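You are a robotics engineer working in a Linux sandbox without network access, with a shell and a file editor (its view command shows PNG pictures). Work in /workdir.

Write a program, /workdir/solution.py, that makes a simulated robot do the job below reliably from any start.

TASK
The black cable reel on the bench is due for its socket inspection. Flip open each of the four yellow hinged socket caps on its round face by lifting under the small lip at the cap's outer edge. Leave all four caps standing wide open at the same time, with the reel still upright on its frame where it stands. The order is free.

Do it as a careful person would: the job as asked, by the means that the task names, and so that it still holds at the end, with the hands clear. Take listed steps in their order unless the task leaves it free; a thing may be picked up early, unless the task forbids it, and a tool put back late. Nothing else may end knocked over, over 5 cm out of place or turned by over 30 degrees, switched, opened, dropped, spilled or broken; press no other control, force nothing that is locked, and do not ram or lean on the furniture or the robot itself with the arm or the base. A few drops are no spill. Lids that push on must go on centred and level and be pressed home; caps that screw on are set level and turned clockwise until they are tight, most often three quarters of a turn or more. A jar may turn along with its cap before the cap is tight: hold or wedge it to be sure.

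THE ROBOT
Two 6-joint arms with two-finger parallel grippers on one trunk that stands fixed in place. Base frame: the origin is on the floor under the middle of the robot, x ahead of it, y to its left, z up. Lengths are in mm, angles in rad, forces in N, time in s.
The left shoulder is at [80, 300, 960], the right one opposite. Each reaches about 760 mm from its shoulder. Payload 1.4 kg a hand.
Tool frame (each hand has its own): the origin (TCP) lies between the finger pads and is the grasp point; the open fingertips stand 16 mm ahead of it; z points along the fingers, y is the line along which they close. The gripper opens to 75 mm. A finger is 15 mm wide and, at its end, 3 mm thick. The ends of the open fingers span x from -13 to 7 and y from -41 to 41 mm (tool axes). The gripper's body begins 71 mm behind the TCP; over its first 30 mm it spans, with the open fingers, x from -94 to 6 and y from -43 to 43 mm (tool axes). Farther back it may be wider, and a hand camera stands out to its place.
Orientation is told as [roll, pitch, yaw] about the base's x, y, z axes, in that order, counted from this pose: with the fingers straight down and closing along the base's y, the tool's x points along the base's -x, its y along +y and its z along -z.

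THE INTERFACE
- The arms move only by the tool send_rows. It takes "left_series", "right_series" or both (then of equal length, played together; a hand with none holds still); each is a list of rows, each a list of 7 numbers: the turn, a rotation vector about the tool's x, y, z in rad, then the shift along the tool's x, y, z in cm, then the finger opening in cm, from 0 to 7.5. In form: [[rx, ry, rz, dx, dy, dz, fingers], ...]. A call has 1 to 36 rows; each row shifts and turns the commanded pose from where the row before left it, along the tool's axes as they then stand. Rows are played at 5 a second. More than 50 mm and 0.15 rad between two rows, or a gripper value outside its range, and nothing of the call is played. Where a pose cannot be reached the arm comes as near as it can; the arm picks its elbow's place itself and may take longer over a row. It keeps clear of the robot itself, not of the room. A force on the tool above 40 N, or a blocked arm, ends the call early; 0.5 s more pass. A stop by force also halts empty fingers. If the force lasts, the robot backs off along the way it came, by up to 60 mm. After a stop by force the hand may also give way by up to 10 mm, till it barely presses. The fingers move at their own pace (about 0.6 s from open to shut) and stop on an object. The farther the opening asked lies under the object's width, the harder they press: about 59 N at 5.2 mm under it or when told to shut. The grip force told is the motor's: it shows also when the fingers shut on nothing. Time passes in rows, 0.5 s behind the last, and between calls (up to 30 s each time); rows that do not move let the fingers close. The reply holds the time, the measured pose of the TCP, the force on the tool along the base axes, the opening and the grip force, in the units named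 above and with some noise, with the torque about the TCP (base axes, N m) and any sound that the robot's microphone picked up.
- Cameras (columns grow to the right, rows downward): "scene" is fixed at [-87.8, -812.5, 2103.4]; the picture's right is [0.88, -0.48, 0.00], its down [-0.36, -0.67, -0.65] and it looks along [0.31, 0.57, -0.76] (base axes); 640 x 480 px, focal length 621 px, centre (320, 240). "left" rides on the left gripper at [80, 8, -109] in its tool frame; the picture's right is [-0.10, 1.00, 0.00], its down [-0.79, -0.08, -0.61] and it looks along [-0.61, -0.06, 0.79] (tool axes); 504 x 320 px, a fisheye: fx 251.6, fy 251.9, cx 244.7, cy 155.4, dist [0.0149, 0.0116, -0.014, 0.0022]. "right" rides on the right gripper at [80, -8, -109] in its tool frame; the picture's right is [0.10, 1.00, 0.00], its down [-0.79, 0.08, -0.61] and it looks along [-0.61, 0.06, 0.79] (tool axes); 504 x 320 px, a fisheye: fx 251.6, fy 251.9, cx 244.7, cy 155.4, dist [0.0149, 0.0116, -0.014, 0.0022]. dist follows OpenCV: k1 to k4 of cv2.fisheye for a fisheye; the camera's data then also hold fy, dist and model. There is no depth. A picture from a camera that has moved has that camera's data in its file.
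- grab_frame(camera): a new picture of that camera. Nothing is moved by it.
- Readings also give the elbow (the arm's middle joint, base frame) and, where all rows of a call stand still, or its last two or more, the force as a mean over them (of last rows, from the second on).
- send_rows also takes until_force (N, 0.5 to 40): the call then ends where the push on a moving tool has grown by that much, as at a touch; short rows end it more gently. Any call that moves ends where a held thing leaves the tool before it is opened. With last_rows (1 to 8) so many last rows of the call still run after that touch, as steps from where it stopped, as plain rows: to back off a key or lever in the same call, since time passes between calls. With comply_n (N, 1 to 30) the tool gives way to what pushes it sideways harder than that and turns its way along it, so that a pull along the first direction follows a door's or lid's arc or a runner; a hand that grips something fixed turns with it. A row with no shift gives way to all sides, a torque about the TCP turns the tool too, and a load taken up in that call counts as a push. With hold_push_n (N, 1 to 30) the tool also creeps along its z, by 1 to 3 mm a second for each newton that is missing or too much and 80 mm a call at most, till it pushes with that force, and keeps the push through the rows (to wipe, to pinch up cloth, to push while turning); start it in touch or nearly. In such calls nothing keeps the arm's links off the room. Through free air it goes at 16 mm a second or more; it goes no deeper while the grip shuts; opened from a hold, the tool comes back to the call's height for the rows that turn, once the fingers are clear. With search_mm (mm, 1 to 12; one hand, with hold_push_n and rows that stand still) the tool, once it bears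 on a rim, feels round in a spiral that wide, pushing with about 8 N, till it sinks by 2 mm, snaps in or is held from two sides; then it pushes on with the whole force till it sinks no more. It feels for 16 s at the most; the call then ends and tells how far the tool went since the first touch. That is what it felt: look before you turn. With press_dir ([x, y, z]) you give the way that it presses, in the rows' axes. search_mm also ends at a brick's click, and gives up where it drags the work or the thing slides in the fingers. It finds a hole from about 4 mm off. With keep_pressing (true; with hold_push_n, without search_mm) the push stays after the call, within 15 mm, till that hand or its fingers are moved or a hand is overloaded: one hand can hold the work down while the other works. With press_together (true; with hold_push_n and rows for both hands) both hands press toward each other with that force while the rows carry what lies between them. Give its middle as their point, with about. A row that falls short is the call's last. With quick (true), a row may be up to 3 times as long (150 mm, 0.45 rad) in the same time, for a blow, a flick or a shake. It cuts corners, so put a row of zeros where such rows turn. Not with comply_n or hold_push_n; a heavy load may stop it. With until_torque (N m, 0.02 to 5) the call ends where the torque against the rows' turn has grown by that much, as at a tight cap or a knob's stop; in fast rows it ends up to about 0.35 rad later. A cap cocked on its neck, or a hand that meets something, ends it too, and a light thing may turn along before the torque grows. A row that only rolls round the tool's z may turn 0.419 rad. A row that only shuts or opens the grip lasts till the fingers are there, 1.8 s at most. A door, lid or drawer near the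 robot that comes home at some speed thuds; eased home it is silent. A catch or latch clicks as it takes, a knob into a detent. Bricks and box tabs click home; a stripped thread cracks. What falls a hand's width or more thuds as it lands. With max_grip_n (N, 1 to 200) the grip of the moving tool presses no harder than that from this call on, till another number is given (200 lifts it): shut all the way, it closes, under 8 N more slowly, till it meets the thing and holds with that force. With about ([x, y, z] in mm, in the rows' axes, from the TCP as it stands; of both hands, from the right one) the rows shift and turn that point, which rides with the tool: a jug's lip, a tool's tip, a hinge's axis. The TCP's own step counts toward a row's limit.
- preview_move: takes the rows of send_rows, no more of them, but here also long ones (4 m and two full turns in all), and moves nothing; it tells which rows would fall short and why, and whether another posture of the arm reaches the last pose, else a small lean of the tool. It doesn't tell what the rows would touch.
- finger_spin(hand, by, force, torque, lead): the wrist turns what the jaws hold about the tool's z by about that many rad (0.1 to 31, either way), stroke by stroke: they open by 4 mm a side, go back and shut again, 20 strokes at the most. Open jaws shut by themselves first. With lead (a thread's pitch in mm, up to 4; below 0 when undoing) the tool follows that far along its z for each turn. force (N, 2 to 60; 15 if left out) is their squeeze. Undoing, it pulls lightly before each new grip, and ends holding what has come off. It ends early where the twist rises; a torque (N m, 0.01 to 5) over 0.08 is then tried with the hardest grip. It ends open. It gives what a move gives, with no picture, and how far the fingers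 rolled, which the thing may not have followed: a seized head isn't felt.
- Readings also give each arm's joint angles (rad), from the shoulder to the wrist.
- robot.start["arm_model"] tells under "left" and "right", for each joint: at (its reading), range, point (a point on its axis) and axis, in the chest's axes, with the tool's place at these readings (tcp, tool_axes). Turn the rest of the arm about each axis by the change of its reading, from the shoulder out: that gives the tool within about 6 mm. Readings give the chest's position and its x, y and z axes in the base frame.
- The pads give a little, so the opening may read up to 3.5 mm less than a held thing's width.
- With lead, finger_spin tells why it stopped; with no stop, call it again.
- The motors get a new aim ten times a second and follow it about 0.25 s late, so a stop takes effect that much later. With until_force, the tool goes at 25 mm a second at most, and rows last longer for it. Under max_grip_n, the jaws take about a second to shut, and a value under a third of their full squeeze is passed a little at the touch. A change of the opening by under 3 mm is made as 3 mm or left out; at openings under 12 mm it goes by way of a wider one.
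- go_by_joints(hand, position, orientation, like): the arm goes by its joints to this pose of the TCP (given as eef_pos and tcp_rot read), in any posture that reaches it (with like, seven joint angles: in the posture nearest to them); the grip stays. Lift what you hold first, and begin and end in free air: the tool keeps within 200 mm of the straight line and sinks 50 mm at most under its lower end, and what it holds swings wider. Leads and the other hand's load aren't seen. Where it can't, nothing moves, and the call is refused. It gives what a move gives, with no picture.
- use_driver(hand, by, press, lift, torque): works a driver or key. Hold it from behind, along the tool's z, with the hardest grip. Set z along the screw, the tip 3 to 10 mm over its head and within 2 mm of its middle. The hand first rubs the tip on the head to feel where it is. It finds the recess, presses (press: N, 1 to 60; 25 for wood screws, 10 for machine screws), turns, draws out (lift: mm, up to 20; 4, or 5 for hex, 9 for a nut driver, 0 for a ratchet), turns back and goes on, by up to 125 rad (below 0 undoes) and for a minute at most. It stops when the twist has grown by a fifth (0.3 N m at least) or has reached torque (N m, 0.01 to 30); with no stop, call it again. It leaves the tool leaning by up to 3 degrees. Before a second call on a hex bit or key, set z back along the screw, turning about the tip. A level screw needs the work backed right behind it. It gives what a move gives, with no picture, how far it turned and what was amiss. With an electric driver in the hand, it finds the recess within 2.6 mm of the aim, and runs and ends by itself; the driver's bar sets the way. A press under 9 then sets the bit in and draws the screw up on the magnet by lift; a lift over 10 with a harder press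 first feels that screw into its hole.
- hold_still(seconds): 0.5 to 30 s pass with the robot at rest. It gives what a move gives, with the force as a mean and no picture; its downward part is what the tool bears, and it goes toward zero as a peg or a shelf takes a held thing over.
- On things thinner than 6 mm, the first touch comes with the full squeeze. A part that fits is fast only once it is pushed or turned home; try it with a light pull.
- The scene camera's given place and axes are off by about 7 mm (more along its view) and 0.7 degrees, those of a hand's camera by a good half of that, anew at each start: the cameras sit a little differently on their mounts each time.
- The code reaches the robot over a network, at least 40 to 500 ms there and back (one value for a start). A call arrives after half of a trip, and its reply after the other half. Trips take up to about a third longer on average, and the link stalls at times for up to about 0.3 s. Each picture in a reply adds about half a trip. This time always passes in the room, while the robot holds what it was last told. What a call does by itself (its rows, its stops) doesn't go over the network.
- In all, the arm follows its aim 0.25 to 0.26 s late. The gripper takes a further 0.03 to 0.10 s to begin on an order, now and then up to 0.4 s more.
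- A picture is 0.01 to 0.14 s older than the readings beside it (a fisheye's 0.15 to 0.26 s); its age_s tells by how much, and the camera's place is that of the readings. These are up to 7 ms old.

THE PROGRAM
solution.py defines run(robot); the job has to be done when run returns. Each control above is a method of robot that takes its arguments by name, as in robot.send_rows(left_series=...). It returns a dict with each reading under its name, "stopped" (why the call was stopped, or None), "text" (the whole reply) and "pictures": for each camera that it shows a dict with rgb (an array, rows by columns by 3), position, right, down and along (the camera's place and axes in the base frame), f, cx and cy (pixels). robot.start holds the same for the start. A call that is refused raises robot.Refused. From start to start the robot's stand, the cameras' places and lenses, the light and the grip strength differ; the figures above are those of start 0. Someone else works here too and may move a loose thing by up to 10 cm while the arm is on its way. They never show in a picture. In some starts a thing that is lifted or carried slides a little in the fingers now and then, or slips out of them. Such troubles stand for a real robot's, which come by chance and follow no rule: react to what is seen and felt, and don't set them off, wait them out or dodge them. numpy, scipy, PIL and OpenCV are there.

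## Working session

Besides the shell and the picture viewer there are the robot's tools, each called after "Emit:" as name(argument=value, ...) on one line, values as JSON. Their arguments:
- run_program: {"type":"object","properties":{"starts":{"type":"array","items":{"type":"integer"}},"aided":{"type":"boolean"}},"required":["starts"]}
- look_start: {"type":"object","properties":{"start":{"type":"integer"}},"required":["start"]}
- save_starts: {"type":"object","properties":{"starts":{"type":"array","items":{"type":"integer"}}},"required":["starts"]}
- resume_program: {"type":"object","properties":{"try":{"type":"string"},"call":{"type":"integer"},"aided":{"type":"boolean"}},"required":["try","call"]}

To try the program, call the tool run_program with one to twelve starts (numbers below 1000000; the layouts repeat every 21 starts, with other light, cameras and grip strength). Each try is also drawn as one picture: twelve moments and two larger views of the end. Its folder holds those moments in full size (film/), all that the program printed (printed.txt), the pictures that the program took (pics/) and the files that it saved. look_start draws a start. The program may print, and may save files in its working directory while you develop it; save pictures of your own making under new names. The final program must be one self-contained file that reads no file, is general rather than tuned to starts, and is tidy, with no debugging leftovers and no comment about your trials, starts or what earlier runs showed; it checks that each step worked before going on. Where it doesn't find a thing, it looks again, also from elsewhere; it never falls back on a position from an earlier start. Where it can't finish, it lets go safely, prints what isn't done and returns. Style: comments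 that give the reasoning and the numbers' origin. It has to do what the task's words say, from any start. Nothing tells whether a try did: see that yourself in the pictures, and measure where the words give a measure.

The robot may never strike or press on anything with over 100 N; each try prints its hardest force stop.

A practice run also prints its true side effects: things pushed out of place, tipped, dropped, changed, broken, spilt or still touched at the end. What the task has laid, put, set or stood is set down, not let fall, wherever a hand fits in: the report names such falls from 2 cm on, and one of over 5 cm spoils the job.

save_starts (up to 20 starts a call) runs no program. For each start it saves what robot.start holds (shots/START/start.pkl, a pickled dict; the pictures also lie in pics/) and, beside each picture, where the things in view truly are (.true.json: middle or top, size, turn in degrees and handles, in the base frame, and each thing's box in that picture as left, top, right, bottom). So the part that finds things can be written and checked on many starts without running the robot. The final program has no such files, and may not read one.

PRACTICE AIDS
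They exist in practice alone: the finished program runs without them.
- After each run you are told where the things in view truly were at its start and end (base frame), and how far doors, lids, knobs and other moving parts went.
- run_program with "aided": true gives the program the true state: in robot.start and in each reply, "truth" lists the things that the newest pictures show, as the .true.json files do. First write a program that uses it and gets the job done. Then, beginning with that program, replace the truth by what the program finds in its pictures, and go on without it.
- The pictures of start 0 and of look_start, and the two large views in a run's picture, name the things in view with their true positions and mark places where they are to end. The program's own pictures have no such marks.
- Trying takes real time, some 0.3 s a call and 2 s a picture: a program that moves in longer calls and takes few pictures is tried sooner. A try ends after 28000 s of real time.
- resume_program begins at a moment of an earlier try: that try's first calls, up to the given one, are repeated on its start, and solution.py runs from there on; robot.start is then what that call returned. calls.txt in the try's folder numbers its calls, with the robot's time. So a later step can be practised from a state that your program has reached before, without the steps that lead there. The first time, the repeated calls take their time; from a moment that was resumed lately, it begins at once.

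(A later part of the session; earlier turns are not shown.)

Emit:
run_program(starts=[300,301,302,303,304,305,306,307,308,309,310,311])

```text
start 300: the program ran to its end; ended at 119 s after 88 calls; force stops 0; side effects: none; picture: runs/016_start300/film.png
truly, at the start (base frame, mm): cable reel first socket flap middle [560.0, 68.0, 1096.0], turned to 0.1 degrees (shut 0.0, open 95.0); cable reel second socket flap middle [560.0, 36.0, 1041.0], turned to -0.0 degrees (shut 0.0, open 95.0); cable reel third socket flap middle [560.0, 91.0, 1009.0], turned to -0.0 degrees (shut 0.0, open 95.0); cable reel fourth socket flap middle [560.0, 123.0, 1064.0], turned to 0.0 degrees (shut 0.0, open 95.0); staple gun lever middle [288.0, -629.0, 914.0], turned to -0.0 degrees (shut 0.0, open 22.0); staple gun middle [359.0, -649.0, 914.0], turned -90.0 degrees; moulded foam insert middle [540.0, 535.0, 1006.0], turned -93.0 degrees; black-taped carton middle [545.0, 535.0, 980.0], turned -93.0 degrees; staple gun magazine slider middle [403.0, -753.0, 914.0], slid to 0.0 (shut 0.0, open 90.0); tall carton long front flap middle [344.0, 304.0, 653.0], turned to 96.0 degrees (shut 0.0, open 190.0); cable reel drum middle [637.0, 80.0, 1052.0], turned to 0.2 degrees (shut 0.0, open 360.0); black-taped carton long back flap middle [646.0, 530.0, 1079.0], turned to 42.0 degrees (shut 0.0, open 190.0); cable reel middle [643.0, 80.0, 1058.0], turned -90.0 degrees
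truly, at the end (base frame, mm): cable reel first socket flap middle [539.0, 75.0, 1069.0], turned to 95.0 degrees (shut 0.0, open 95.0); cable reel second socket flap middle [539.0, 64.0, 1048.0], turned to 95.0 degrees (shut 0.0, open 95.0); cable reel third socket flap middle [539.0, 85.0, 1036.0], turned to 94.1 degrees (shut 0.0, open 95.0); cable reel fourth socket flap middle [539.0, 97.0, 1057.0], turned to 95.0 degrees (shut 0.0, open 95.0); moulded foam insert middle [540.0, 535.0, 1006.0], turned -93.0 degrees; black-taped carton middle [545.0, 535.0, 980.0], turned -93.0 degrees; cable reel drum middle [640.0, 80.0, 1052.0], turned to 1.6 degrees (shut 0.0, open 360.0); black-taped carton long back flap middle [646.0, 530.0, 1079.0], turned to 42.0 degrees (shut 0.0, open 190.0); cable reel middle [645.0, 80.0, 1058.0], turned -90.0 degrees; stretch film dispenser middle [719.0, -287.0, 936.0], turned -52.0 degrees; staple gun middle [359.0, -649.0, 914.0], turned -90.0 degrees
truly, parts that move: cable reel first socket flap turns from 0 (shut) to 95 (open) degrees: 0.1 at the start, 0.1 to 95 on the way, 95 at the end; cable reel second socket flap turns from 0 (shut) to 95 (open) degrees: -0 at the start, -0 to 95 on the way, 95 at the end; cable reel third socket flap turns from 0 (shut) to 95 (open) degrees: -0 at the start, -0 to 95 on the way, 94.1 at the end; cable reel fourth socket flap turns from 0 (shut) to 95 (open) degrees: 0 at the start, 0 to 95 on the way, 95 at the end; staple gun lever turns from 0 (shut) to 22 (open) degrees: -0 at the start, -0 to -0 on the way, -0 at the end; staple gun magazine slider slides from 0 (shut) to 90 (open) mm: 0 at the start, 0 to 0 on the way, 0 at the end; tall carton long front flap turns from 0 (shut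) to 190 (open) degrees: 96 at the start, 96 to 96 on the way, 96 at the end; cable reel drum turns from 0 (shut) to 360 (open) degrees: 0.2 at the start, 0.1 to 1.8 on the way, 1.6 at the end
All four caps stand wide open.

start 301: the program ran to its end; ended at 139 s after 91 calls; force stops 0; side effects: none; picture: runs/016_start301/film.png
truly, at the start (base frame, mm): cable reel first socket flap middle [660.0, 68.0, 1096.0], turned to 0.1 degrees (shut 0.0, open 95.0); cable reel second socket flap middle [660.0, 36.0, 1041.0], turned to -0.0 degrees (shut 0.0, open 95.0); cable reel third socket flap middle [660.0, 91.0, 1009.0], turned to -0.0 degrees (shut 0.0, open 95.0); cable reel fourth socket flap middle [660.0, 123.0, 1064.0], turned to 0.0 degrees (shut 0.0, open 95.0); tall carton long front flap middle [444.0, 304.0, 653.0], turned to 96.0 degrees (shut 0.0, open 190.0); staple gun lever middle [388.0, -629.0, 914.0], turned to -0.0 degrees (shut 0.0, open 22.0); paper roll stand far brake knob middle [246.0, 501.0, 605.0], turned to -0.0 degrees (shut 0.0, open 120.0); staple gun middle [459.0, -649.0, 914.0], turned -90.0 degrees; paper roll stand tear bar middle [20.0, 552.0, 754.0], turned to -0.0 degrees (shut 0.0, open 18.0); tall carton short right flap middle [608.0, 200.0, 618.0], turned to 61.7 degrees (shut 0.0, open 190.0); black-taped carton middle [645.0, 535.0, 980.0], turned -93.0 degrees
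truly, at the end (base frame, mm): cable reel first socket flap middle [640.0, 76.0, 1069.0], turned to 95.0 degrees (shut 0.0, open 95.0); cable reel second socket flap middle [640.0, 64.0, 1048.0], turned to 95.0 degrees (shut 0.0, open 95.0); cable reel third socket flap middle [640.0, 86.0, 1036.0], turned to 94.1 degrees (shut 0.0, open 95.0); cable reel fourth socket flap middle [640.0, 97.0, 1057.0], turned to 95.0 degrees (shut 0.0, open 95.0); staple gun lever middle [388.0, -629.0, 914.0], turned to -0.0 degrees (shut 0.0, open 22.0); moulded foam insert middle [640.0, 535.0, 1006.0], turned -93.0 degrees; black-taped carton middle [645.0, 535.0, 980.0], turned -93.0 degrees; staple gun middle [459.0, -649.0, 914.0], turned -90.0 degrees
truly, parts that move: cable reel first socket flap turns from 0 (shut) to 95 (open) degrees: 0.1 at the start, 0.1 to 95 on the way, 95 at the end; cable reel second socket flap turns from 0 (shut) to 95 (open) degrees: -0 at the start, -0 to 95 on the way, 95 at the end; cable reel third socket flap turns from 0 (shut) to 95 (open) degrees: -0 at the start, -0 to 95 on the way, 94.1 at the end; cable reel fourth socket flap turns from 0 (shut) to 95 (open) degrees: 0 at the start, 0 to 95 on the way, 95 at the end; tall carton long front flap turns from 0 (shut) to 190 (open) degrees: 96 at the start, 96 to 96 on the way, 96 at the end; staple gun lever turns from 0 (shut) to 22 (open) degrees: -0 at the start, -0 to -0 on the way, -0 at the end; paper roll stand far brake knob turns from 0 (shut) to 120 (open) degrees: -0 at the start, -0 to -0 on the way, -0 at the end; paper roll stand tear bar turns from 0 (shut) to 18 (open) degrees: -0 at the start, -0 to -0 on the way, -0 at the end
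All four caps stand wide open.

start 302: the program ran to its end; ended at 194 s after 126 calls; force stops 0; side effects: none; picture: runs/016_start302/film.png
truly, at the start (base frame, mm): cable reel first socket flap middle [610.0, 68.0, 1096.0], turned to 0.1 degrees (shut 0.0, open 95.0); cable reel second socket flap middle [610.0, 36.0, 1041.0], turned to -0.0 degrees (shut 0.0, open 95.0); cable reel third socket flap middle [610.0, 91.0, 1009.0], turned to -0.0 degrees (shut 0.0, open 95.0); cable reel fourth socket flap middle [610.0, 123.0, 1064.0], turned to 0.0 degrees (shut 0.0, open 95.0); tall carton long front flap middle [394.0, 304.0, 653.0], turned to 96.0 degrees (shut 0.0, open 190.0); staple gun lever middle [338.0, -629.0, 914.0], turned to -0.0 degrees (shut 0.0, open 22.0); staple gun middle [409.0, -649.0, 914.0], turned -90.0 degrees; paper roll stand far brake knob middle [196.0, 501.0, 605.0], turned to -0.0 degrees (shut 0.0, open 120.0); moulded foam insert middle [590.0, 535.0, 1006.0], turned -93.0 degrees; black-taped carton middle [595.0, 535.0, 980.0], turned -93.0 degrees; tall carton short right flap middle [558.0, 200.0, 618.0], turned to 61.7 degrees (shut 0.0, open 190.0); paper roll stand tear bar middle [-30.0, 552.0, 754.0], turned to -0.0 degrees (shut 0.0, open 18.0); stretch film dispenser middle [769.0, -287.0, 936.0], turned -52.0 degrees
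truly, at the end (base frame, mm): cable reel first socket flap middle [589.0, 75.0, 1069.0], turned to 95.0 degrees (shut 0.0, open 95.0); cable reel second socket flap middle [589.0, 64.0, 1048.0], turned to 95.0 degrees (shut 0.0, open 95.0); cable reel third socket flap middle [589.0, 85.0, 1036.0], turned to 93.7 degrees (shut 0.0, open 95.0); cable reel fourth socket flap middle [589.0, 96.0, 1057.0], turned to 95.0 degrees (shut 0.0, open 95.0); moulded foam insert middle [590.0, 535.0, 1006.0], turned -93.0 degrees; black-taped carton middle [595.0, 535.0, 980.0], turned -93.0 degrees; staple gun lever middle [338.0, -629.0, 914.0], turned to -0.0 degrees (shut 0.0, open 22.0); cable reel drum middle [690.0, 80.0, 1052.0], turned to 1.8 degrees (shut 0.0, open 360.0); staple gun middle [409.0, -649.0, 914.0], turned -90.0 degrees; black-taped carton long back flap middle [696.0, 530.0, 1079.0], turned to 42.0 degrees (shut 0.0, open 190.0); cable reel middle [696.0, 80.0, 1058.0], turned -90.0 degrees
truly, parts that move: cable reel first socket flap turns from 0 (shut) to 95 (open) degrees: 0.1 at the start, 0 to 95 on the way, 95 at the end; cable reel second socket flap turns from 0 (shut) to 95 (open) degrees: -0 at the start, -0 to 95 on the way, 95 at the end; cable reel third socket flap turns from 0 (shut) to 95 (open) degrees: -0 at the start, -0 to 95 on the way, 93.7 at the end; cable reel fourth socket flap turns from 0 (shut) to 95 (open) degrees: 0 at the start, 0 to 95 on the way, 95 at the end; tall carton long front flap turns from 0 (shut) to 190 (open) degrees: 96 at the start, 96 to 96 on the way, 96 at the end; staple gun lever turns from 0 (shut) to 22 (open) degrees: -0 at the start, -0 to -0 on the way, -0 at the end; paper roll stand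 far brake knob turns from 0 (shut) to 120 (open) degrees: -0 at the start, -0 to -0 on the way, -0 at the end; tall carton short right flap turns from 0 (shut) to 190 (open) degrees: 61.7 at the start, 61.7 to 61.7 on the way, 61.7 at the end
The right cap, try 1: the fingertip does not come to its place.
The right cap, try 2: the fingertip does not come to its place.
All four caps stand wide open.

start 303: the program ran to its end; ended at 122 s after 90 calls; force stops 0; side effects: none; picture: runs/016_start303/film.png
truly, at the start (base frame, mm): cable reel first socket flap middle [560.0, 68.0, 1096.0], turned to 0.1 degrees (shut 0.0, open 95.0); cable reel second socket flap middle [560.0, 36.0, 1041.0], turned to -0.0 degrees (shut 0.0, open 95.0); cable reel third socket flap middle [560.0, 91.0, 1009.0], turned to -0.0 degrees (shut 0.0, open 95.0); cable reel fourth socket flap middle [560.0, 123.0, 1064.0], turned to 0.0 degrees (shut 0.0, open 95.0); staple gun lever middle [288.0, -629.0, 914.0], turned to -0.0 degrees (shut 0.0, open 22.0); staple gun middle [359.0, -649.0, 914.0], turned -90.0 degrees; moulded foam insert middle [540.0, 535.0, 1006.0], turned -93.0 degrees; black-taped carton middle [545.0, 535.0, 980.0], turned -93.0 degrees; staple gun magazine slider middle [403.0, -753.0, 914.0], slid to 0.0 (shut 0.0, open 90.0); tall carton long front flap middle [344.0, 304.0, 653.0], turned to 96.0 degrees (shut 0.0, open 190.0); cable reel drum middle [637.0, 80.0, 1052.0], turned to 0.2 degrees (shut 0.0, open 360.0); black-taped carton long back flap middle [646.0, 530.0, 1079.0], turned to 42.0 degrees (shut 0.0, open 190.0); cable reel middle [643.0, 80.0, 1058.0], turned -90.0 degrees
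truly, at the end (base frame, mm): cable reel first socket flap middle [538.0, 75.0, 1069.0], turned to 95.0 degrees (shut 0.0, open 95.0); cable reel second socket flap middle [538.0, 63.0, 1048.0], turned to 95.0 degrees (shut 0.0, open 95.0); cable reel third socket flap middle [537.0, 85.0, 1035.0], turned to 91.2 degrees (shut 0.0, open 95.0); cable reel fourth socket flap middle [538.0, 96.0, 1057.0], turned to 95.0 degrees (shut 0.0, open 95.0); moulded foam insert middle [540.0, 535.0, 1006.0], turned -93.0 degrees; cable reel drum middle [638.0, 80.0, 1052.0], turned to 0.9 degrees (shut 0.0, open 360.0); black-taped carton middle [545.0, 535.0, 980.0], turned -93.0 degrees; black-taped carton long back flap middle [646.0, 530.0, 1079.0], turned to 42.0 degrees (shut 0.0, open 190.0); cable reel middle [644.0, 79.0, 1058.0], turned -90.0 degrees; stretch film dispenser middle [719.0, -287.0, 936.0], turned -52.0 degrees; staple gun middle [359.0, -649.0, 914.0], turned -90.0 degrees
truly, parts that move: cable reel first socket flap turns from 0 (shut) to 95 (open) degrees: 0.1 at the start, 0 to 95 on the way, 95 at the end; cable reel second socket flap turns from 0 (shut) to 95 (open) degrees: -0 at the start, -0 to 95 on the way, 95 at the end; cable reel third socket flap turns from 0 (shut) to 95 (open) degrees: -0 at the start, -0 to 95 on the way, 91.2 at the end; cable reel fourth socket flap turns from 0 (shut) to 95 (open) degrees: 0 at the start, 0 to 95 on the way, 95 at the end; staple gun lever turns from 0 (shut) to 22 (open) degrees: -0 at the start, -0 to -0 on the way, -0 at the end; staple gun magazine slider slides from 0 (shut) to 90 (open) mm: 0 at the start, 0 to 0 on the way, 0 at the end; tall carton long front flap turns from 0 (shut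) to 190 (open) degrees: 96 at the start, 96 to 96 on the way, 96 at the end; cable reel drum turns from 0 (shut) to 360 (open) degrees: 0.2 at the start, 0 to 1.1 on the way, 0.9 at the end
All four caps stand wide open.

start 304: the program ran to its end; ended at 128 s after 91 calls; force stops 0; side effects: none; picture: runs/016_start304/film.png
truly, at the start (base frame, mm): cable reel first socket flap middle [660.0, 68.0, 1096.0], turned to 0.1 degrees (shut 0.0, open 95.0); cable reel second socket flap middle [660.0, 36.0, 1041.0], turned to -0.0 degrees (shut 0.0, open 95.0); cable reel third socket flap middle [660.0, 91.0, 1009.0], turned to -0.0 degrees (shut 0.0, open 95.0); cable reel fourth socket flap middle [660.0, 123.0, 1064.0], turned to 0.0 degrees (shut 0.0, open 95.0); tall carton long front flap middle [444.0, 304.0, 653.0], turned to 96.0 degrees (shut 0.0, open 190.0); staple gun lever middle [388.0, -629.0, 914.0], turned to -0.0 degrees (shut 0.0, open 22.0); paper roll stand far brake knob middle [246.0, 501.0, 605.0], turned to -0.0 degrees (shut 0.0, open 120.0); staple gun middle [459.0, -649.0, 914.0], turned -90.0 degrees; paper roll stand tear bar middle [20.0, 552.0, 754.0], turned to -0.0 degrees (shut 0.0, open 18.0); moulded foam insert middle [640.0, 535.0, 1006.0], turned -93.0 degrees; tall carton short right flap middle [608.0, 200.0, 618.0], turned to 61.7 degrees (shut 0.0, open 190.0); black-taped carton middle [645.0, 535.0, 980.0], turned -93.0 degrees
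truly, at the end (base frame, mm): cable reel first socket flap middle [639.0, 75.0, 1069.0], turned to 95.0 degrees (shut 0.0, open 95.0); cable reel second socket flap middle [639.0, 64.0, 1048.0], turned to 95.0 degrees (shut 0.0, open 95.0); cable reel third socket flap middle [638.0, 85.0, 1036.0], turned to 94.1 degrees (shut 0.0, open 95.0); cable reel fourth socket flap middle [639.0, 96.0, 1057.0], turned to 95.0 degrees (shut 0.0, open 95.0); staple gun lever middle [388.0, -629.0, 914.0], turned to -0.0 degrees (shut 0.0, open 22.0); moulded foam insert middle [640.0, 535.0, 1006.0], turned -93.0 degrees; black-taped carton middle [645.0, 535.0, 980.0], turned -93.0 degrees; staple gun middle [459.0, -649.0, 914.0], turned -90.0 degrees
truly, parts that move: cable reel first socket flap turns from 0 (shut) to 95 (open) degrees: 0.1 at the start, 0 to 95 on the way, 95 at the end; cable reel second socket flap turns from 0 (shut) to 95 (open) degrees: -0 at the start, -0 to 95 on the way, 95 at the end; cable reel third socket flap turns from 0 (shut) to 95 (open) degrees: -0 at the start, -0 to 95 on the way, 94.1 at the end; cable reel fourth socket flap turns from 0 (shut) to 95 (open) degrees: 0 at the start, 0 to 95 on the way, 95 at the end; tall carton long front flap turns from 0 (shut) to 190 (open) degrees: 96 at the start, 96 to 96 on the way, 96 at the end; staple gun lever turns from 0 (shut) to 22 (open) degrees: -0 at the start, -0 to -0 on the way, -0 at the end; paper roll stand far brake knob turns from 0 (shut) to 120 (open) degrees: -0 at the start, -0 to -0 on the way, -0 at the end; paper roll stand tear bar turns from 0 (shut) to 18 (open) degrees: -0 at the start, -0 to -0 on the way, -0 at the end
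All four caps stand wide open.

start 305: the program ran to its end; ended at 136 s after 88 calls; force stops 0; side effects: none; picture: runs/016_start305/film.png
truly, at the start (base frame, mm): cable reel first socket flap middle [610.0, 68.0, 1096.0], turned to 0.1 degrees (shut 0.0, open 95.0); cable reel second socket flap middle [610.0, 36.0, 1041.0], turned to -0.0 degrees (shut 0.0, open 95.0); cable reel third socket flap middle [610.0, 91.0, 1009.0], turned to -0.0 degrees (shut 0.0, open 95.0); cable reel fourth socket flap middle [610.0, 123.0, 1064.0], turned to 0.0 degrees (shut 0.0, open 95.0); tall carton long front flap middle [394.0, 304.0, 653.0], turned to 96.0 degrees (shut 0.0, open 190.0); staple gun middle [409.0, -649.0, 914.0], turned -90.0 degrees; paper roll stand far brake knob middle [196.0, 501.0, 605.0], turned to -0.0 degrees (shut 0.0, open 120.0); black-taped carton middle [595.0, 535.0, 980.0], turned -93.0 degrees; tall carton short right flap middle [558.0, 200.0, 618.0], turned to 61.7 degrees (shut 0.0, open 190.0); paper roll stand tear bar middle [-30.0, 552.0, 754.0], turned to -0.0 degrees (shut 0.0, open 18.0); stretch film dispenser middle [769.0, -287.0, 936.0], turned -52.0 degrees
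truly, at the end (base frame, mm): cable reel first socket flap middle [587.0, 75.0, 1069.0], turned to 95.0 degrees (shut 0.0, open 95.0); cable reel second socket flap middle [587.0, 63.0, 1048.0], turned to 95.0 degrees (shut 0.0, open 95.0); cable reel third socket flap middle [587.0, 85.0, 1036.0], turned to 94.0 degrees (shut 0.0, open 95.0); cable reel fourth socket flap middle [587.0, 96.0, 1057.0], turned to 95.0 degrees (shut 0.0, open 95.0); black-taped carton middle [595.0, 535.0, 980.0], turned -93.0 degrees; cable reel drum middle [688.0, 80.0, 1052.0], turned to 0.7 degrees (shut 0.0, open 360.0); staple gun middle [409.0, -649.0, 914.0], turned -90.0 degrees; black-taped carton long back flap middle [696.0, 530.0, 1079.0], turned to 42.0 degrees (shut 0.0, open 190.0); cable reel middle [694.0, 80.0, 1058.0], turned -90.0 degrees
truly, parts that move: cable reel first socket flap turns from 0 (shut) to 95 (open) degrees: 0.1 at the start, 0.1 to 95 on the way, 95 at the end; cable reel second socket flap turns from 0 (shut) to 95 (open) degrees: -0 at the start, -0 to 95 on the way, 95 at the end; cable reel third socket flap turns from 0 (shut) to 95 (open) degrees: -0 at the start, -0 to 95 on the way, 94 at the end; cable reel fourth socket flap turns from 0 (shut) to 95 (open) degrees: 0 at the start, 0 to 95 on the way, 95 at the end; tall carton long front flap turns from 0 (shut) to 190 (open) degrees: 96 at the start, 96 to 96 on the way, 96 at the end; paper roll stand far brake knob turns from 0 (shut) to 120 (open) degrees: -0 at the start, -0 to -0 on the way, -0 at the end; tall carton short right flap turns from 0 (shut) to 190 (open) degrees: 61.7 at the start, 61.7 to 61.7 on the way, 61.7 at the end; paper roll stand tear bar turns from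 0 (shut) to 18 (open) degrees: -0 at the start, -0 to -0 on the way, -0 at the end
All four caps stand wide open.

start 306: the program ran to its end; ended at 136 s after 88 calls; force stops 0; side effects: none; picture: runs/016_start306/film.png
truly, at the start (base frame, mm): cable reel first socket flap middle [560.0, 68.0, 1096.0], turned to 0.1 degrees (shut 0.0, open 95.0); cable reel second socket flap middle [560.0, 36.0, 1041.0], turned to -0.0 degrees (shut 0.0, open 95.0); cable reel third socket flap middle [560.0, 91.0, 1009.0], turned to -0.0 degrees (shut 0.0, open 95.0); cable reel fourth socket flap middle [560.0, 123.0, 1064.0], turned to 0.0 degrees (shut 0.0, open 95.0); staple gun lever middle [288.0, -629.0, 914.0], turned to -0.0 degrees (shut 0.0, open 22.0); staple gun middle [359.0, -649.0, 914.0], turned -90.0 degrees; moulded foam insert middle [540.0, 535.0, 1006.0], turned -93.0 degrees; black-taped carton middle [545.0, 535.0, 980.0], turned -93.0 degrees; staple gun magazine slider middle [403.0, -753.0, 914.0], slid to 0.0 (shut 0.0, open 90.0); tall carton long front flap middle [344.0, 304.0, 653.0], turned to 96.0 degrees (shut 0.0, open 190.0); cable reel drum middle [637.0, 80.0, 1052.0], turned to 0.2 degrees (shut 0.0, open 360.0); black-taped carton long back flap middle [646.0, 530.0, 1079.0], turned to 42.0 degrees (shut 0.0, open 190.0); cable reel middle [643.0, 80.0, 1058.0], turned -90.0 degrees
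truly, at the end (base frame, mm): cable reel first socket flap middle [539.0, 76.0, 1069.0], turned to 95.0 degrees (shut 0.0, open 95.0); cable reel second socket flap middle [539.0, 65.0, 1047.0], turned to 95.0 degrees (shut 0.0, open 95.0); cable reel third socket flap middle [539.0, 86.0, 1035.0], turned to 92.3 degrees (shut 0.0, open 95.0); cable reel fourth socket flap middle [539.0, 97.0, 1057.0], turned to 94.9 degrees (shut 0.0, open 95.0); cable reel drum middle [640.0, 80.0, 1052.0], turned to 1.9 degrees (shut 0.0, open 360.0); black-taped carton middle [545.0, 535.0, 980.0], turned -93.0 degrees; black-taped carton long back flap middle [646.0, 530.0, 1079.0], turned to 42.0 degrees (shut 0.0, open 190.0); cable reel middle [645.0, 80.0, 1058.0], turned -90.0 degrees; staple gun lever middle [288.0, -629.0, 914.0], turned to -0.0 degrees (shut 0.0, open 22.0); stretch film dispenser middle [719.0, -287.0, 936.0], turned -52.0 degrees; staple gun middle [359.0, -649.0, 914.0], turned -90.0 degrees
truly, parts that move: cable reel first socket flap turns from 0 (shut) to 95 (open) degrees: 0.1 at the start, 0.1 to 95 on the way, 95 at the end; cable reel second socket flap turns from 0 (shut) to 95 (open) degrees: -0 at the start, -0 to 95 on the way, 95 at the end; cable reel third socket flap turns from 0 (shut) to 95 (open) degrees: -0 at the start, -0 to 95 on the way, 92.3 at the end; cable reel fourth socket flap turns from 0 (shut) to 95 (open) degrees: 0 at the start, 0 to 95 on the way, 94.9 at the end; staple gun lever turns from 0 (shut) to 22 (open) degrees: -0 at the start, -0 to -0 on the way, -0 at the end; staple gun magazine slider slides from 0 (shut) to 90 (open) mm: 0 at the start, 0 to 0 on the way, 0 at the end; tall carton long front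 flap turns from 0 (shut) to 190 (open) degrees: 96 at the start, 96 to 96 on the way, 96 at the end; cable reel drum turns from 0 (shut) to 360 (open) degrees: 0.2 at the start, -1.5 to 2.1 on the way, 1.9 at the end
All four caps stand wide open.

start 307: the program ran to its end; ended at 172 s after 116 calls; force stops 0; side effects: none; picture: runs/016_start307/film.png
truly, at the start (base frame, mm): cable reel first socket flap middle [660.0, 68.0, 1096.0], turned to 0.1 degrees (shut 0.0, open 95.0); cable reel second socket flap middle [660.0, 36.0, 1041.0], turned to -0.0 degrees (shut 0.0, open 95.0); cable reel third socket flap middle [660.0, 91.0, 1009.0], turned to -0.0 degrees (shut 0.0, open 95.0); cable reel fourth socket flap middle [660.0, 123.0, 1064.0], turned to 0.0 degrees (shut 0.0, open 95.0); tall carton long front flap middle [444.0, 304.0, 653.0], turned to 96.0 degrees (shut 0.0, open 190.0); staple gun lever middle [388.0, -629.0, 914.0], turned to -0.0 degrees (shut 0.0, open 22.0); paper roll stand far brake knob middle [246.0, 501.0, 605.0], turned to -0.0 degrees (shut 0.0, open 120.0); staple gun middle [459.0, -649.0, 914.0], turned -90.0 degrees; paper roll stand tear bar middle [20.0, 552.0, 754.0], turned to -0.0 degrees (shut 0.0, open 18.0); moulded foam insert middle [640.0, 535.0, 1006.0], turned -93.0 degrees; tall carton short right flap middle [608.0, 200.0, 618.0], turned to 61.7 degrees (shut 0.0, open 190.0); black-taped carton middle [645.0, 535.0, 980.0], turned -93.0 degrees
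truly, at the end (base frame, mm): cable reel first socket flap middle [640.0, 76.0, 1069.0], turned to 95.0 degrees (shut 0.0, open 95.0); cable reel second socket flap middle [640.0, 65.0, 1048.0], turned to 95.0 degrees (shut 0.0, open 95.0); cable reel third socket flap middle [640.0, 86.0, 1036.0], turned to 93.5 degrees (shut 0.0, open 95.0); cable reel fourth socket flap middle [640.0, 97.0, 1057.0], turned to 95.0 degrees (shut 0.0, open 95.0); staple gun lever middle [388.0, -629.0, 914.0], turned to -0.0 degrees (shut 0.0, open 22.0); moulded foam insert middle [640.0, 535.0, 1006.0], turned -93.0 degrees; black-taped carton middle [645.0, 535.0, 980.0], turned -93.0 degrees; staple gun middle [459.0, -649.0, 914.0], turned -90.0 degrees; cable reel drum middle [741.0, 80.0, 1052.0], turned to 1.1 degrees (shut 0.0, open 360.0)
truly, parts that move: cable reel first socket flap turns from 0 (shut) to 95 (open) degrees: 0.1 at the start, 0.1 to 95 on the way, 95 at the end; cable reel second socket flap turns from 0 (shut) to 95 (open) degrees: -0 at the start, -0 to 95 on the way, 95 at the end; cable reel third socket flap turns from 0 (shut) to 95 (open) degrees: -0 at the start, -0 to 95 on the way, 93.5 at the end; cable reel fourth socket flap turns from 0 (shut) to 95 (open) degrees: 0 at the start, 0 to 95 on the way, 95 at the end; tall carton long front flap turns from 0 (shut) to 190 (open) degrees: 96 at the start, 96 to 96 on the way, 96 at the end; staple gun lever turns from 0 (shut) to 22 (open) degrees: -0 at the start, -0 to -0 on the way, -0 at the end; paper roll stand far brake knob turns from 0 (shut) to 120 (open) degrees: -0 at the start, -0 to -0 on the way, -0 at the end; paper roll stand tear bar turns from 0 (shut) to 18 (open) degrees: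 -0 at the start, -0 to -0 on the way, -0 at the end
All four caps stand wide open.

start 308: the program ran to its end; ended at 119 s after 88 calls; force stops 0; side effects: none; picture: runs/016_start308/film.png
truly, at the start (base frame, mm): cable reel first socket flap middle [610.0, 68.0, 1096.0], turned to 0.1 degrees (shut 0.0, open 95.0); cable reel second socket flap middle [610.0, 36.0, 1041.0], turned to -0.0 degrees (shut 0.0, open 95.0); cable reel third socket flap middle [610.0, 91.0, 1009.0], turned to -0.0 degrees (shut 0.0, open 95.0); cable reel fourth socket flap middle [610.0, 123.0, 1064.0], turned to 0.0 degrees (shut 0.0, open 95.0); tall carton long front flap middle [394.0, 304.0, 653.0], turned to 96.0 degrees (shut 0.0, open 190.0); staple gun lever middle [338.0, -629.0, 914.0], turned to -0.0 degrees (shut 0.0, open 22.0); staple gun middle [409.0, -649.0, 914.0], turned -90.0 degrees; paper roll stand far brake knob middle [196.0, 501.0, 605.0], turned to -0.0 degrees (shut 0.0, open 120.0); moulded foam insert middle [590.0, 535.0, 1006.0], turned -93.0 degrees; black-taped carton middle [595.0, 535.0, 980.0], turned -93.0 degrees; tall carton short right flap middle [558.0, 200.0, 618.0], turned to 61.7 degrees (shut 0.0, open 190.0); paper roll stand tear bar middle [-30.0, 552.0, 754.0], turned to -0.0 degrees (shut 0.0, open 18.0); stretch film dispenser middle [769.0, -287.0, 936.0], turned -52.0 degrees
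truly, at the end (base frame, mm): cable reel first socket flap middle [588.0, 75.0, 1069.0], turned to 95.0 degrees (shut 0.0, open 95.0); cable reel second socket flap middle [588.0, 63.0, 1048.0], turned to 95.0 degrees (shut 0.0, open 95.0); cable reel third socket flap middle [588.0, 84.0, 1036.0], turned to 94.2 degrees (shut 0.0, open 95.0); cable reel fourth socket flap middle [588.0, 96.0, 1057.0], turned to 95.0 degrees (shut 0.0, open 95.0); moulded foam insert middle [590.0, 535.0, 1006.0], turned -93.0 degrees; black-taped carton middle [595.0, 535.0, 980.0], turned -93.0 degrees; cable reel drum middle [689.0, 79.0, 1052.0], turned to 0.6 degrees (shut 0.0, open 360.0); staple gun middle [409.0, -649.0, 914.0], turned -90.0 degrees; black-taped carton long back flap middle [696.0, 530.0, 1079.0], turned to 42.0 degrees (shut 0.0, open 190.0); cable reel middle [694.0, 79.0, 1058.0], turned -90.0 degrees
truly, parts that move: cable reel first socket flap turns from 0 (shut) to 95 (open) degrees: 0.1 at the start, 0.1 to 95 on the way, 95 at the end; cable reel second socket flap turns from 0 (shut) to 95 (open) degrees: -0 at the start, -0 to 95 on the way, 95 at the end; cable reel third socket flap turns from 0 (shut) to 95 (open) degrees: -0 at the start, -0 to 95 on the way, 94.2 at the end; cable reel fourth socket flap turns from 0 (shut) to 95 (open) degrees: 0 at the start, 0 to 95 on the way, 95 at the end; tall carton long front flap turns from 0 (shut) to 190 (open) degrees: 96 at the start, 96 to 96 on the way, 96 at the end; staple gun lever turns from 0 (shut) to 22 (open) degrees: -0 at the start, -0 to -0 on the way, -0 at the end; paper roll stand far brake knob turns from 0 (shut) to 120 (open) degrees: -0 at the start, -0 to -0 on the way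, -0 at the end; tall carton short right flap turns from 0 (shut) to 190 (open) degrees: 61.7 at the start, 61.7 to 61.7 on the way, 61.7 at the end
All four caps stand wide open.

start 309: the program ran to its end; ended at 136 s after 88 calls; force stops 0; side effects: none; picture: runs/016_start309/film.png
truly, at the start (base frame, mm): cable reel first socket flap middle [560.0, 68.0, 1096.0], turned to 0.1 degrees (shut 0.0, open 95.0); cable reel second socket flap middle [560.0, 36.0, 1041.0], turned to -0.0 degrees (shut 0.0, open 95.0); cable reel third socket flap middle [560.0, 91.0, 1009.0], turned to -0.0 degrees (shut 0.0, open 95.0); cable reel fourth socket flap middle [560.0, 123.0, 1064.0], turned to 0.0 degrees (shut 0.0, open 95.0); staple gun lever middle [288.0, -629.0, 914.0], turned to -0.0 degrees (shut 0.0, open 22.0); staple gun middle [359.0, -649.0, 914.0], turned -90.0 degrees; moulded foam insert middle [540.0, 535.0, 1006.0], turned -93.0 degrees; black-taped carton middle [545.0, 535.0, 980.0], turned -93.0 degrees; staple gun magazine slider middle [403.0, -753.0, 914.0], slid to 0.0 (shut 0.0, open 90.0); tall carton long front flap middle [344.0, 304.0, 653.0], turned to 96.0 degrees (shut 0.0, open 190.0); cable reel drum middle [637.0, 80.0, 1052.0], turned to 0.2 degrees (shut 0.0, open 360.0); black-taped carton long back flap middle [646.0, 530.0, 1079.0], turned to 42.0 degrees (shut 0.0, open 190.0); cable reel middle [643.0, 80.0, 1058.0], turned -90.0 degrees
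truly, at the end (base frame, mm): cable reel first socket flap middle [538.0, 75.0, 1069.0], turned to 95.0 degrees (shut 0.0, open 95.0); cable reel second socket flap middle [538.0, 63.0, 1048.0], turned to 95.0 degrees (shut 0.0, open 95.0); cable reel third socket flap middle [538.0, 84.0, 1036.0], turned to 94.0 degrees (shut 0.0, open 95.0); cable reel fourth socket flap middle [538.0, 96.0, 1057.0], turned to 95.0 degrees (shut 0.0, open 95.0); black-taped carton middle [545.0, 535.0, 980.0], turned -93.0 degrees; cable reel drum middle [639.0, 79.0, 1052.0], turned to 1.1 degrees (shut 0.0, open 360.0); black-taped carton long back flap middle [646.0, 530.0, 1079.0], turned to 42.0 degrees (shut 0.0, open 190.0); cable reel middle [644.0, 79.0, 1058.0], turned -90.0 degrees; staple gun lever middle [288.0, -629.0, 914.0], turned to -0.0 degrees (shut 0.0, open 22.0); staple gun middle [359.0, -649.0, 914.0], turned -90.0 degrees; stretch film dispenser middle [719.0, -287.0, 936.0], turned -52.0 degrees
truly, parts that move: cable reel first socket flap turns from 0 (shut) to 95 (open) degrees: 0.1 at the start, 0.1 to 95 on the way, 95 at the end; cable reel second socket flap turns from 0 (shut) to 95 (open) degrees: -0 at the start, -0 to 95 on the way, 95 at the end; cable reel third socket flap turns from 0 (shut) to 95 (open) degrees: -0 at the start, -0 to 95 on the way, 94 at the end; cable reel fourth socket flap turns from 0 (shut) to 95 (open) degrees: 0 at the start, 0 to 95 on the way, 95 at the end; staple gun lever turns from 0 (shut) to 22 (open) degrees: -0 at the start, -0 to -0 on the way, -0 at the end; staple gun magazine slider slides from 0 (shut) to 90 (open) mm: 0 at the start, 0 to 0 on the way, 0 at the end; tall carton long front flap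 turns from 0 (shut) to 190 (open) degrees: 96 at the start, 96 to 96 on the way, 96 at the end; cable reel drum turns from 0 (shut) to 360 (open) degrees: 0.2 at the start, -1.1 to 1.2 on the way, 1.1 at the end
All four caps stand wide open.

start 310: the program ran to its end; ended at 162 s after 90 calls; force stops 0; side effects: none; picture: runs/016_start310/film.png
truly, at the start (base frame, mm): cable reel first socket flap middle [660.0, 68.0, 1096.0], turned to 0.1 degrees (shut 0.0, open 95.0); cable reel second socket flap middle [660.0, 36.0, 1041.0], turned to -0.0 degrees (shut 0.0, open 95.0); cable reel third socket flap middle [660.0, 91.0, 1009.0], turned to -0.0 degrees (shut 0.0, open 95.0); cable reel fourth socket flap middle [660.0, 123.0, 1064.0], turned to 0.0 degrees (shut 0.0, open 95.0); tall carton long front flap middle [444.0, 304.0, 653.0], turned to 96.0 degrees (shut 0.0, open 190.0); staple gun lever middle [388.0, -629.0, 914.0], turned to -0.0 degrees (shut 0.0, open 22.0); paper roll stand far brake knob middle [246.0, 501.0, 605.0], turned to -0.0 degrees (shut 0.0, open 120.0); staple gun middle [459.0, -649.0, 914.0], turned -90.0 degrees; paper roll stand tear bar middle [20.0, 552.0, 754.0], turned to -0.0 degrees (shut 0.0, open 18.0); moulded foam insert middle [640.0, 535.0, 1006.0], turned -93.0 degrees; tall carton short right flap middle [608.0, 200.0, 618.0], turned to 61.7 degrees (shut 0.0, open 190.0); black-taped carton middle [645.0, 535.0, 980.0], turned -93.0 degrees
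truly, at the end (base frame, mm): cable reel first socket flap middle [639.0, 75.0, 1069.0], turned to 95.0 degrees (shut 0.0, open 95.0); cable reel second socket flap middle [639.0, 64.0, 1048.0], turned to 95.0 degrees (shut 0.0, open 95.0); cable reel third socket flap middle [639.0, 85.0, 1036.0], turned to 93.8 degrees (shut 0.0, open 95.0); cable reel fourth socket flap middle [639.0, 96.0, 1057.0], turned to 95.0 degrees (shut 0.0, open 95.0); staple gun lever middle [388.0, -629.0, 914.0], turned to -0.0 degrees (shut 0.0, open 22.0); moulded foam insert middle [640.0, 535.0, 1006.0], turned -93.0 degrees; staple gun middle [459.0, -649.0, 914.0], turned -90.0 degrees; black-taped carton middle [645.0, 535.0, 980.0], turned -93.0 degrees
truly, parts that move: cable reel first socket flap turns from 0 (shut) to 95 (open) degrees: 0.1 at the start, 0 to 95 on the way, 95 at the end; cable reel second socket flap turns from 0 (shut) to 95 (open) degrees: -0 at the start, -0 to 95 on the way, 95 at the end; cable reel third socket flap turns from 0 (shut) to 95 (open) degrees: -0 at the start, -0 to 95 on the way, 93.8 at the end; cable reel fourth socket flap turns from 0 (shut) to 95 (open) degrees: 0 at the start, 0 to 95 on the way, 95 at the end; tall carton long front flap turns from 0 (shut) to 190 (open) degrees: 96 at the start, 96 to 96 on the way, 96 at the end; staple gun lever turns from 0 (shut) to 22 (open) degrees: -0 at the start, -0 to -0 on the way, -0 at the end; paper roll stand far brake knob turns from 0 (shut) to 120 (open) degrees: -0 at the start, -0 to -0 on the way, -0 at the end; paper roll stand tear bar turns from 0 (shut) to 18 (open) degrees: -0 at the start, -0 to -0 on the way, -0 at the end
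All four caps stand wide open.

start 311: the program ran to its end; ended at 172 s after 91 calls; force stops 0; side effects: none; picture: runs/016_start311/film.png
truly, at the start (base frame, mm): cable reel first socket flap middle [610.0, 68.0, 1096.0], turned to 0.1 degrees (shut 0.0, open 95.0); cable reel second socket flap middle [610.0, 36.0, 1041.0], turned to -0.0 degrees (shut 0.0, open 95.0); cable reel third socket flap middle [610.0, 91.0, 1009.0], turned to -0.0 degrees (shut 0.0, open 95.0); cable reel fourth socket flap middle [610.0, 123.0, 1064.0], turned to 0.0 degrees (shut 0.0, open 95.0); tall carton long front flap middle [394.0, 304.0, 653.0], turned to 96.0 degrees (shut 0.0, open 190.0); staple gun lever middle [338.0, -629.0, 914.0], turned to -0.0 degrees (shut 0.0, open 22.0); staple gun middle [409.0, -649.0, 914.0], turned -90.0 degrees; paper roll stand far brake knob middle [196.0, 501.0, 605.0], turned to -0.0 degrees (shut 0.0, open 120.0); moulded foam insert middle [590.0, 535.0, 1006.0], turned -93.0 degrees; black-taped carton middle [595.0, 535.0, 980.0], turned -93.0 degrees; tall carton short right flap middle [558.0, 200.0, 618.0], turned to 61.7 degrees (shut 0.0, open 190.0); paper roll stand tear bar middle [-30.0, 552.0, 754.0], turned to -0.0 degrees (shut 0.0, open 18.0); stretch film dispenser middle [769.0, -287.0, 936.0], turned -52.0 degrees
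truly, at the end (base frame, mm): cable reel first socket flap middle [588.0, 75.0, 1069.0], turned to 95.0 degrees (shut 0.0, open 95.0); cable reel second socket flap middle [588.0, 64.0, 1048.0], turned to 95.0 degrees (shut 0.0, open 95.0); cable reel third socket flap middle [588.0, 85.0, 1036.0], turned to 93.8 degrees (shut 0.0, open 95.0); cable reel fourth socket flap middle [588.0, 96.0, 1057.0], turned to 95.0 degrees (shut 0.0, open 95.0); moulded foam insert middle [590.0, 535.0, 1006.0], turned -93.0 degrees; black-taped carton middle [595.0, 535.0, 980.0], turned -93.0 degrees; staple gun lever middle [338.0, -629.0, 914.0], turned to -0.0 degrees (shut 0.0, open 22.0); cable reel drum middle [689.0, 80.0, 1052.0], turned to 1.0 degrees (shut 0.0, open 360.0); staple gun middle [409.0, -649.0, 914.0], turned -90.0 degrees; black-taped carton long back flap middle [696.0, 530.0, 1079.0], turned to 42.0 degrees (shut 0.0, open 190.0); cable reel middle [695.0, 79.0, 1058.0], turned -90.0 degrees
truly, parts that move: cable reel first socket flap turns from 0 (shut) to 95 (open) degrees: 0.1 at the start, 0 to 95 on the way, 95 at the end; cable reel second socket flap turns from 0 (shut) to 95 (open) degrees: -0 at the start, -0 to 95 on the way, 95 at the end; cable reel third socket flap turns from 0 (shut) to 95 (open) degrees: -0 at the start, -0 to 95 on the way, 93.8 at the end; cable reel fourth socket flap turns from 0 (shut) to 95 (open) degrees: 0 at the start, 0 to 95 on the way, 95 at the end; tall carton long front flap turns from 0 (shut) to 190 (open) degrees: 96 at the start, 96 to 96 on the way, 96 at the end; staple gun lever turns from 0 (shut) to 22 (open) degrees: -0 at the start, -0 to -0 on the way, -0 at the end; paper roll stand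 far brake knob turns from 0 (shut) to 120 (open) degrees: -0 at the start, -0 to -0 on the way, -0 at the end; tall carton short right flap turns from 0 (shut) to 190 (open) degrees: 61.7 at the start, 61.7 to 61.7 on the way, 61.7 at the end
All four caps stand wide open.
```

View /workdir/runs/016_start302/film.png

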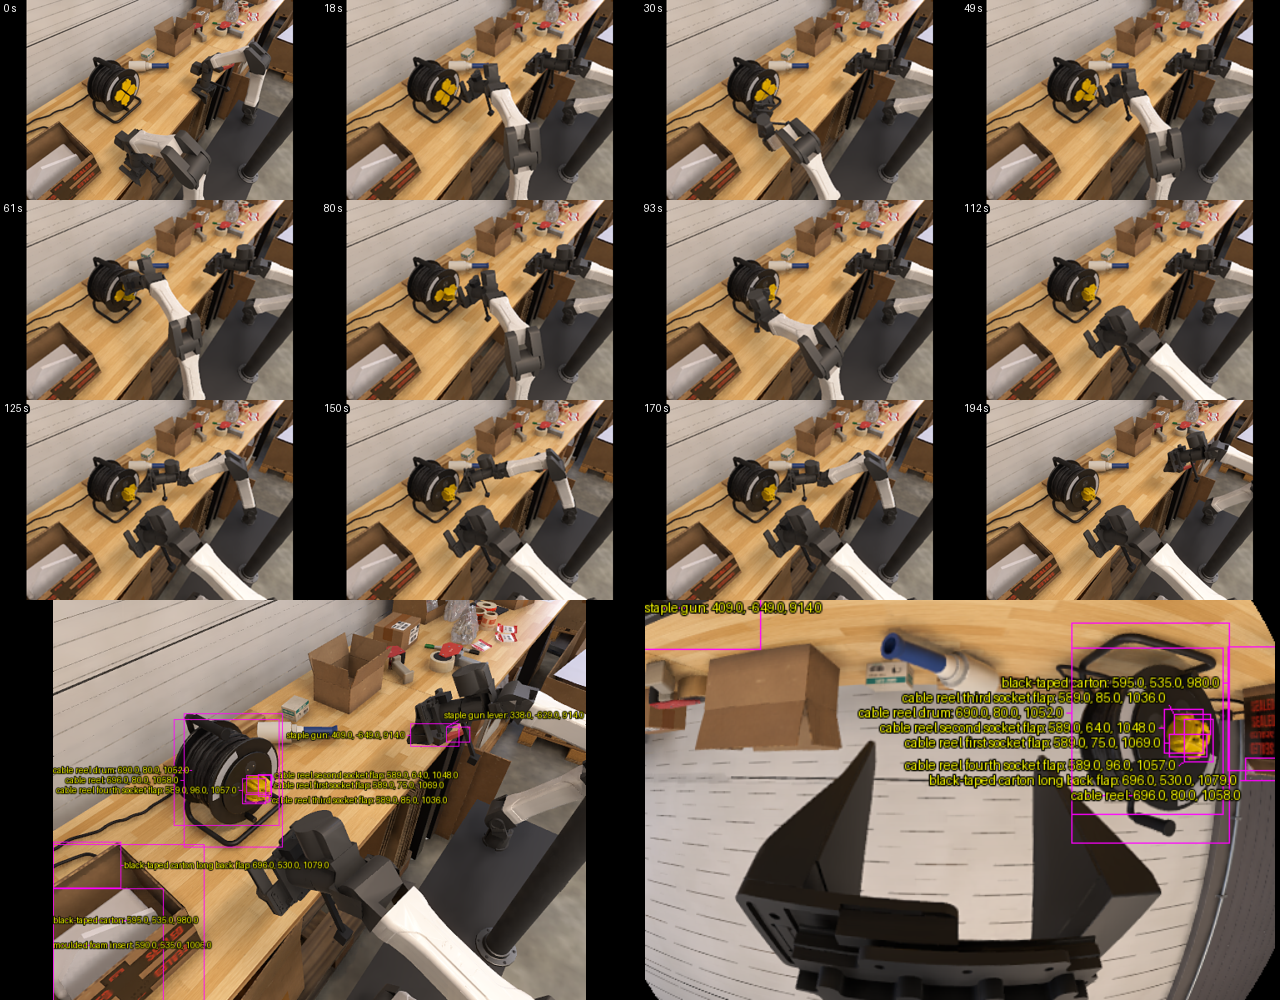

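```bash
cd /workdir && ls runs/016_start302 runs/016_start302/pics | head -90; sed -n 60,130p runs/016_start302/calls.txt | cut -c1-220
```

```text
runs/016_start302:
calls.txt
film
film.png
pics
printed.txt
solution.py

runs/016_start302/pics:
000_left.json
000_left.png
000_right.json
000_right.png
000_scene.json
000_scene.png
005_left.json
005_left.png
010_right.json
010_right.png
012_left.json
012_left.png
015_left.json
015_left.png
017_left.json
017_left.png
020_left.json
020_left.png
022_left.json
022_left.png
025_left.json
025_left.png
027_left.json
027_left.png
030_left.json
030_left.png
032_left.json
032_left.png
038_left.json
038_left.png
041_left.json
041_left.png
043_left.json
043_left.png
045_left.json
045_left.png
048_left.json
048_left.png
050_left.json
050_left.png
053_left.json
053_left.png
055_left.json
055_left.png
061_left.json
061_left.png
063_left.json
063_left.png
066_left.json
066_left.png
068_left.json
068_left.png
070_left.json
070_left.png
073_left.json
073_left.png
075_left.json
075_left.png
078_left.json
078_left.png
083_left.json
083_left.png
087_right.json
087_right.png
090_right.json
090_right.png
092_right.json
092_right.png
094_right.json
094_right.png
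097_right.json
097_right.png
099_right.json
099_right.png
101_right.json
101_right.png
103_right.json
103_right.png
107_right.json
107_right.png
109_right.json
60 96.7 s grab_frame
61 99.5 s send_rows
62 99.8 s grab_frame
63 102.9 s send_rows
64 105.1 s send_rows
65 108.2 s send_rows
66 108.5 s grab_frame
67 111.6 s send_rows
68 114.8 s send_rows
69 115.1 s grab_frame
70 118.3 s send_rows
71 118.6 s grab_frame
72 120.8 s send_rows
73 121.1 s grab_frame
74 122.7 s send_rows
75 123.0 s grab_frame
76 124.7 s send_rows
77 125.0 s grab_frame
78 126.7 s send_rows
79 127.0 s grab_frame
80 128.6 s send_rows
81 128.8 s grab_frame
82 130.4 s send_rows
83 130.7 s grab_frame
84 133.5 s send_rows
85 136.2 s send_rows
86 136.5 s grab_frame
87 139.8 s send_rows
88 140.1 s grab_frame
89 142.4 s send_rows
90 142.7 s grab_frame
91 144.2 s send_rows
92 144.5 s grab_frame
93 146.0 s send_rows
94 146.3 s grab_frame
95 148.2 s send_rows
96 148.5 s grab_frame
97 150.0 s send_rows
98 150.3 s grab_frame
99 151.8 s send_rows
100 152.2 s grab_frame
101 153.7 s send_rows
102 154.0 s grab_frame
103 156.9 s send_rows
104 159.5 s send_rows
105 159.8 s grab_frame
106 163.1 s send_rows
107 163.5 s grab_frame
108 165.7 s send_rows
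109 166.0 s grab_frame
110 167.6 s send_rows
111 167.9 s grab_frame
112 169.6 s send_rows
113 169.9 s grab_frame
114 171.8 s send_rows
115 172.1 s grab_frame
116 174.0 s send_rows
117 174.3 s grab_frame
118 177.5 s send_rows
119 177.9 s grab_frame
120 180.9 s send_rows
121 181.2 s grab_frame
122 184.4 s send_rows
123 186.6 s send_rows
124 188.9 s send_rows
125 189.2 s grab_frame
126 193.4 s send_rows
```

```bash
cd /workdir && ls runs/016_start302/pics/*right.png | tr '\n' ' '; cat tools/mont.py; cat runs/016_start302/pics/094_right.json; cut -c1-200 runs/016_start307/calls.txt | awk '{printf "%s:%s:%s ",$1,$2,substr($4,1,4)}'; ls runs/016_start307/pics/*.png | xargs -n1 basename | tr '\n' ' '
```

```text
runs/016_start302/pics/000_right.png runs/016_start302/pics/010_right.png runs/016_start302/pics/087_right.png runs/016_start302/pics/090_right.png runs/016_start302/pics/092_right.png runs/016_start302/pics/094_right.png runs/016_start302/pics/097_right.png runs/016_start302/pics/099_right.png runs/016_start302/pics/101_right.png runs/016_start302/pics/103_right.png runs/016_start302/pics/107_right.png runs/016_start302/pics/109_right.png runs/016_start302/pics/112_right.png runs/016_start302/pics/114_right.png runs/016_start302/pics/116_right.png runs/016_start302/pics/118_right.png runs/016_start302/pics/121_right.png runs/016_start302/pics/123_right.png runs/016_start302/pics/125_right.png runs/016_start302/pics/129_right.png runs/016_start302/pics/131_right.png runs/016_start302/pics/133_right.png runs/016_start302/pics/135_right.png runs/016_start302/pics/138_right.png runs/016_start302/pics/140_right.png runs/016_start302/pics/142_right.png runs/016_start302/pics/144_right.png runs/016_start302/pics/147_right.png runs/016_start302/pics/151_right.png import sys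,glob
from PIL import Image, ImageDraw
# mont.py out cols scale files...
out,cols,sc=sys.argv[1],int(sys.argv[2]),float(sys.argv[3]); fs=sys.argv[4:]
W,H=int(504*sc),int(320*sc)
im=Image.new('RGB',(W*cols,H*((len(fs)+cols-1)//cols)))
for i,f in enumerate(fs):
    a=Image.open(f).convert('RGB'); s=min(W/a.width,H/a.height); a=a.resize((int(a.width*s),int(a.height*s)),Image.LANCZOS)
    ImageDraw.Draw(a).text((5,5),f.split('/')[-1],fill=(0,255,0))
    im.paste(a,(W*(i%cols),H*(i//cols)))
im.save(out)
{"position": [481.2, -73.3, 967.1], "right": [-0.6668, 0.7444, 0.0364], "down": [-0.408, -0.4053, 0.8181], "along": [0.6238, 0.5306, 0.5739], "f": 251.6, "cx": 244.7, "cy": 155.4, "fy": 251.9, "dist": [0.0149, 0.0116, -0.014, 0.0022], "model": "fisheye", "age_s": 0.221}1:1.8:send 2:3.2:go_b 3:4.8:send 4:5.0:grab 5:6.8:send 6:7.0:grab 7:9.1:send 8:10.5:go_b 9:12.1:send 10:12.3:grab 11:14.2:send 12:14.5:grab 13:19.1:send 14:19.3:grab 15:21.2:send 16:21.4:grab 17:26.0:send 18:26.2:grab 19:27.9:send 20:28.2:grab 21:30.2:send 22:30.5:grab 23:32.0:send 24:32.2:grab 25:34.2:send 26:34.5:grab 27:36.1:send 28:36.5:grab 29:38.6:send 30:38.8:grab 31:40.9:send 32:41.1:grab 33:44.3:send 34:44.6:grab 35:47.7:send 36:48.0:grab 37:51.4:send 38:53.4:send 39:58.4:send 40:58.9:grab 41:64.2:send 42:64.4:grab 43:66.4:send 44:66.6:grab 45:67.9:send 46:68.2:grab 47:69.8:send 48:70.0:grab 49:71.7:send 50:71.9:grab 51:73.9:send 52:74.2:grab 53:75.8:send 54:76.1:grab 55:77.7:send 56:77.9:grab 57:79.7:send 58:79.9:grab 59:81.5:send 60:81.8:grab 61:83.7:send 62:83.9:grab 63:85.8:send 64:86.0:grab 65:89.1:send 66:89.3:grab 67:92.1:send 68:92.3:grab 69:95.5:send 70:97.6:send 71:101.8:send 72:102.0:grab 73:105.1:send 74:105.5:grab 75:107.7:send 76:107.9:grab 77:109.8:send 78:110.0:grab 79:111.9:send 80:112.2:grab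 81:114.3:send 82:114.6:grab 83:116.6:send 84:116.9:grab 85:119.9:send 86:120.2:grab 87:123.0:send 88:123.2:grab 89:126.3:send 90:128.5:send 91:131.3:send 92:131.5:grab 93:134.6:send 94:137.8:send 95:138.0:grab 96:141.4:send 97:141.6:grab 98:143.7:send 99:144.0:grab 100:145.9:send 101:146.2:grab 102:147.8:send 103:148.0:grab 104:150.0:send 105:150.2:grab 106:152.2:send 107:152.6:grab 108:155.8:send 109:156.1:grab 110:158.8:send 111:159.1:grab 112:162.4:send 113:164.5:send 114:167.1:send 115:167.4:grab 116:171.4:send 000_left.png 000_right.png 000_scene.png 004_left.png 007_left.png 012_right.png 014_left.png 017_left.png 019_left.png 022_left.png 024_left.png 026_left.png 029_left.png 031_left.png 033_left.png 036_left.png 038_left.png 041_left.png 043_left.png 049_left.png 052_left.png 054_left.png 056_left.png 059_left.png 061_left.png 063_left.png 066_left.png 068_left.png 070_left.png 073_left.png 075_left.png 077_left.png 080_left.png 082_left.png 088_left.png 090_left.png 093_left.png 095_left.png 097_left.png 100_left.png 102_left.png 104_left.png 107_left.png 112_left.png 115_right.png 118_right.png 120_right.png 122_right.png 124_right.png 127_right.png 129_right.png 131_right.png 134_right.png 138_right.png 
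```

```bash
cd /workdir && python3 tools/mont.py /tmp/m.png 3 1.0 $(for n in 090 092 094 097 103 109 114 123 133; do echo runs/016_start302/pics/${n}_right.png; done); cp solution.py tools/core_016.py; cat tools/core.py tools/shim.py > solution.py
```

```text
(no output)
```

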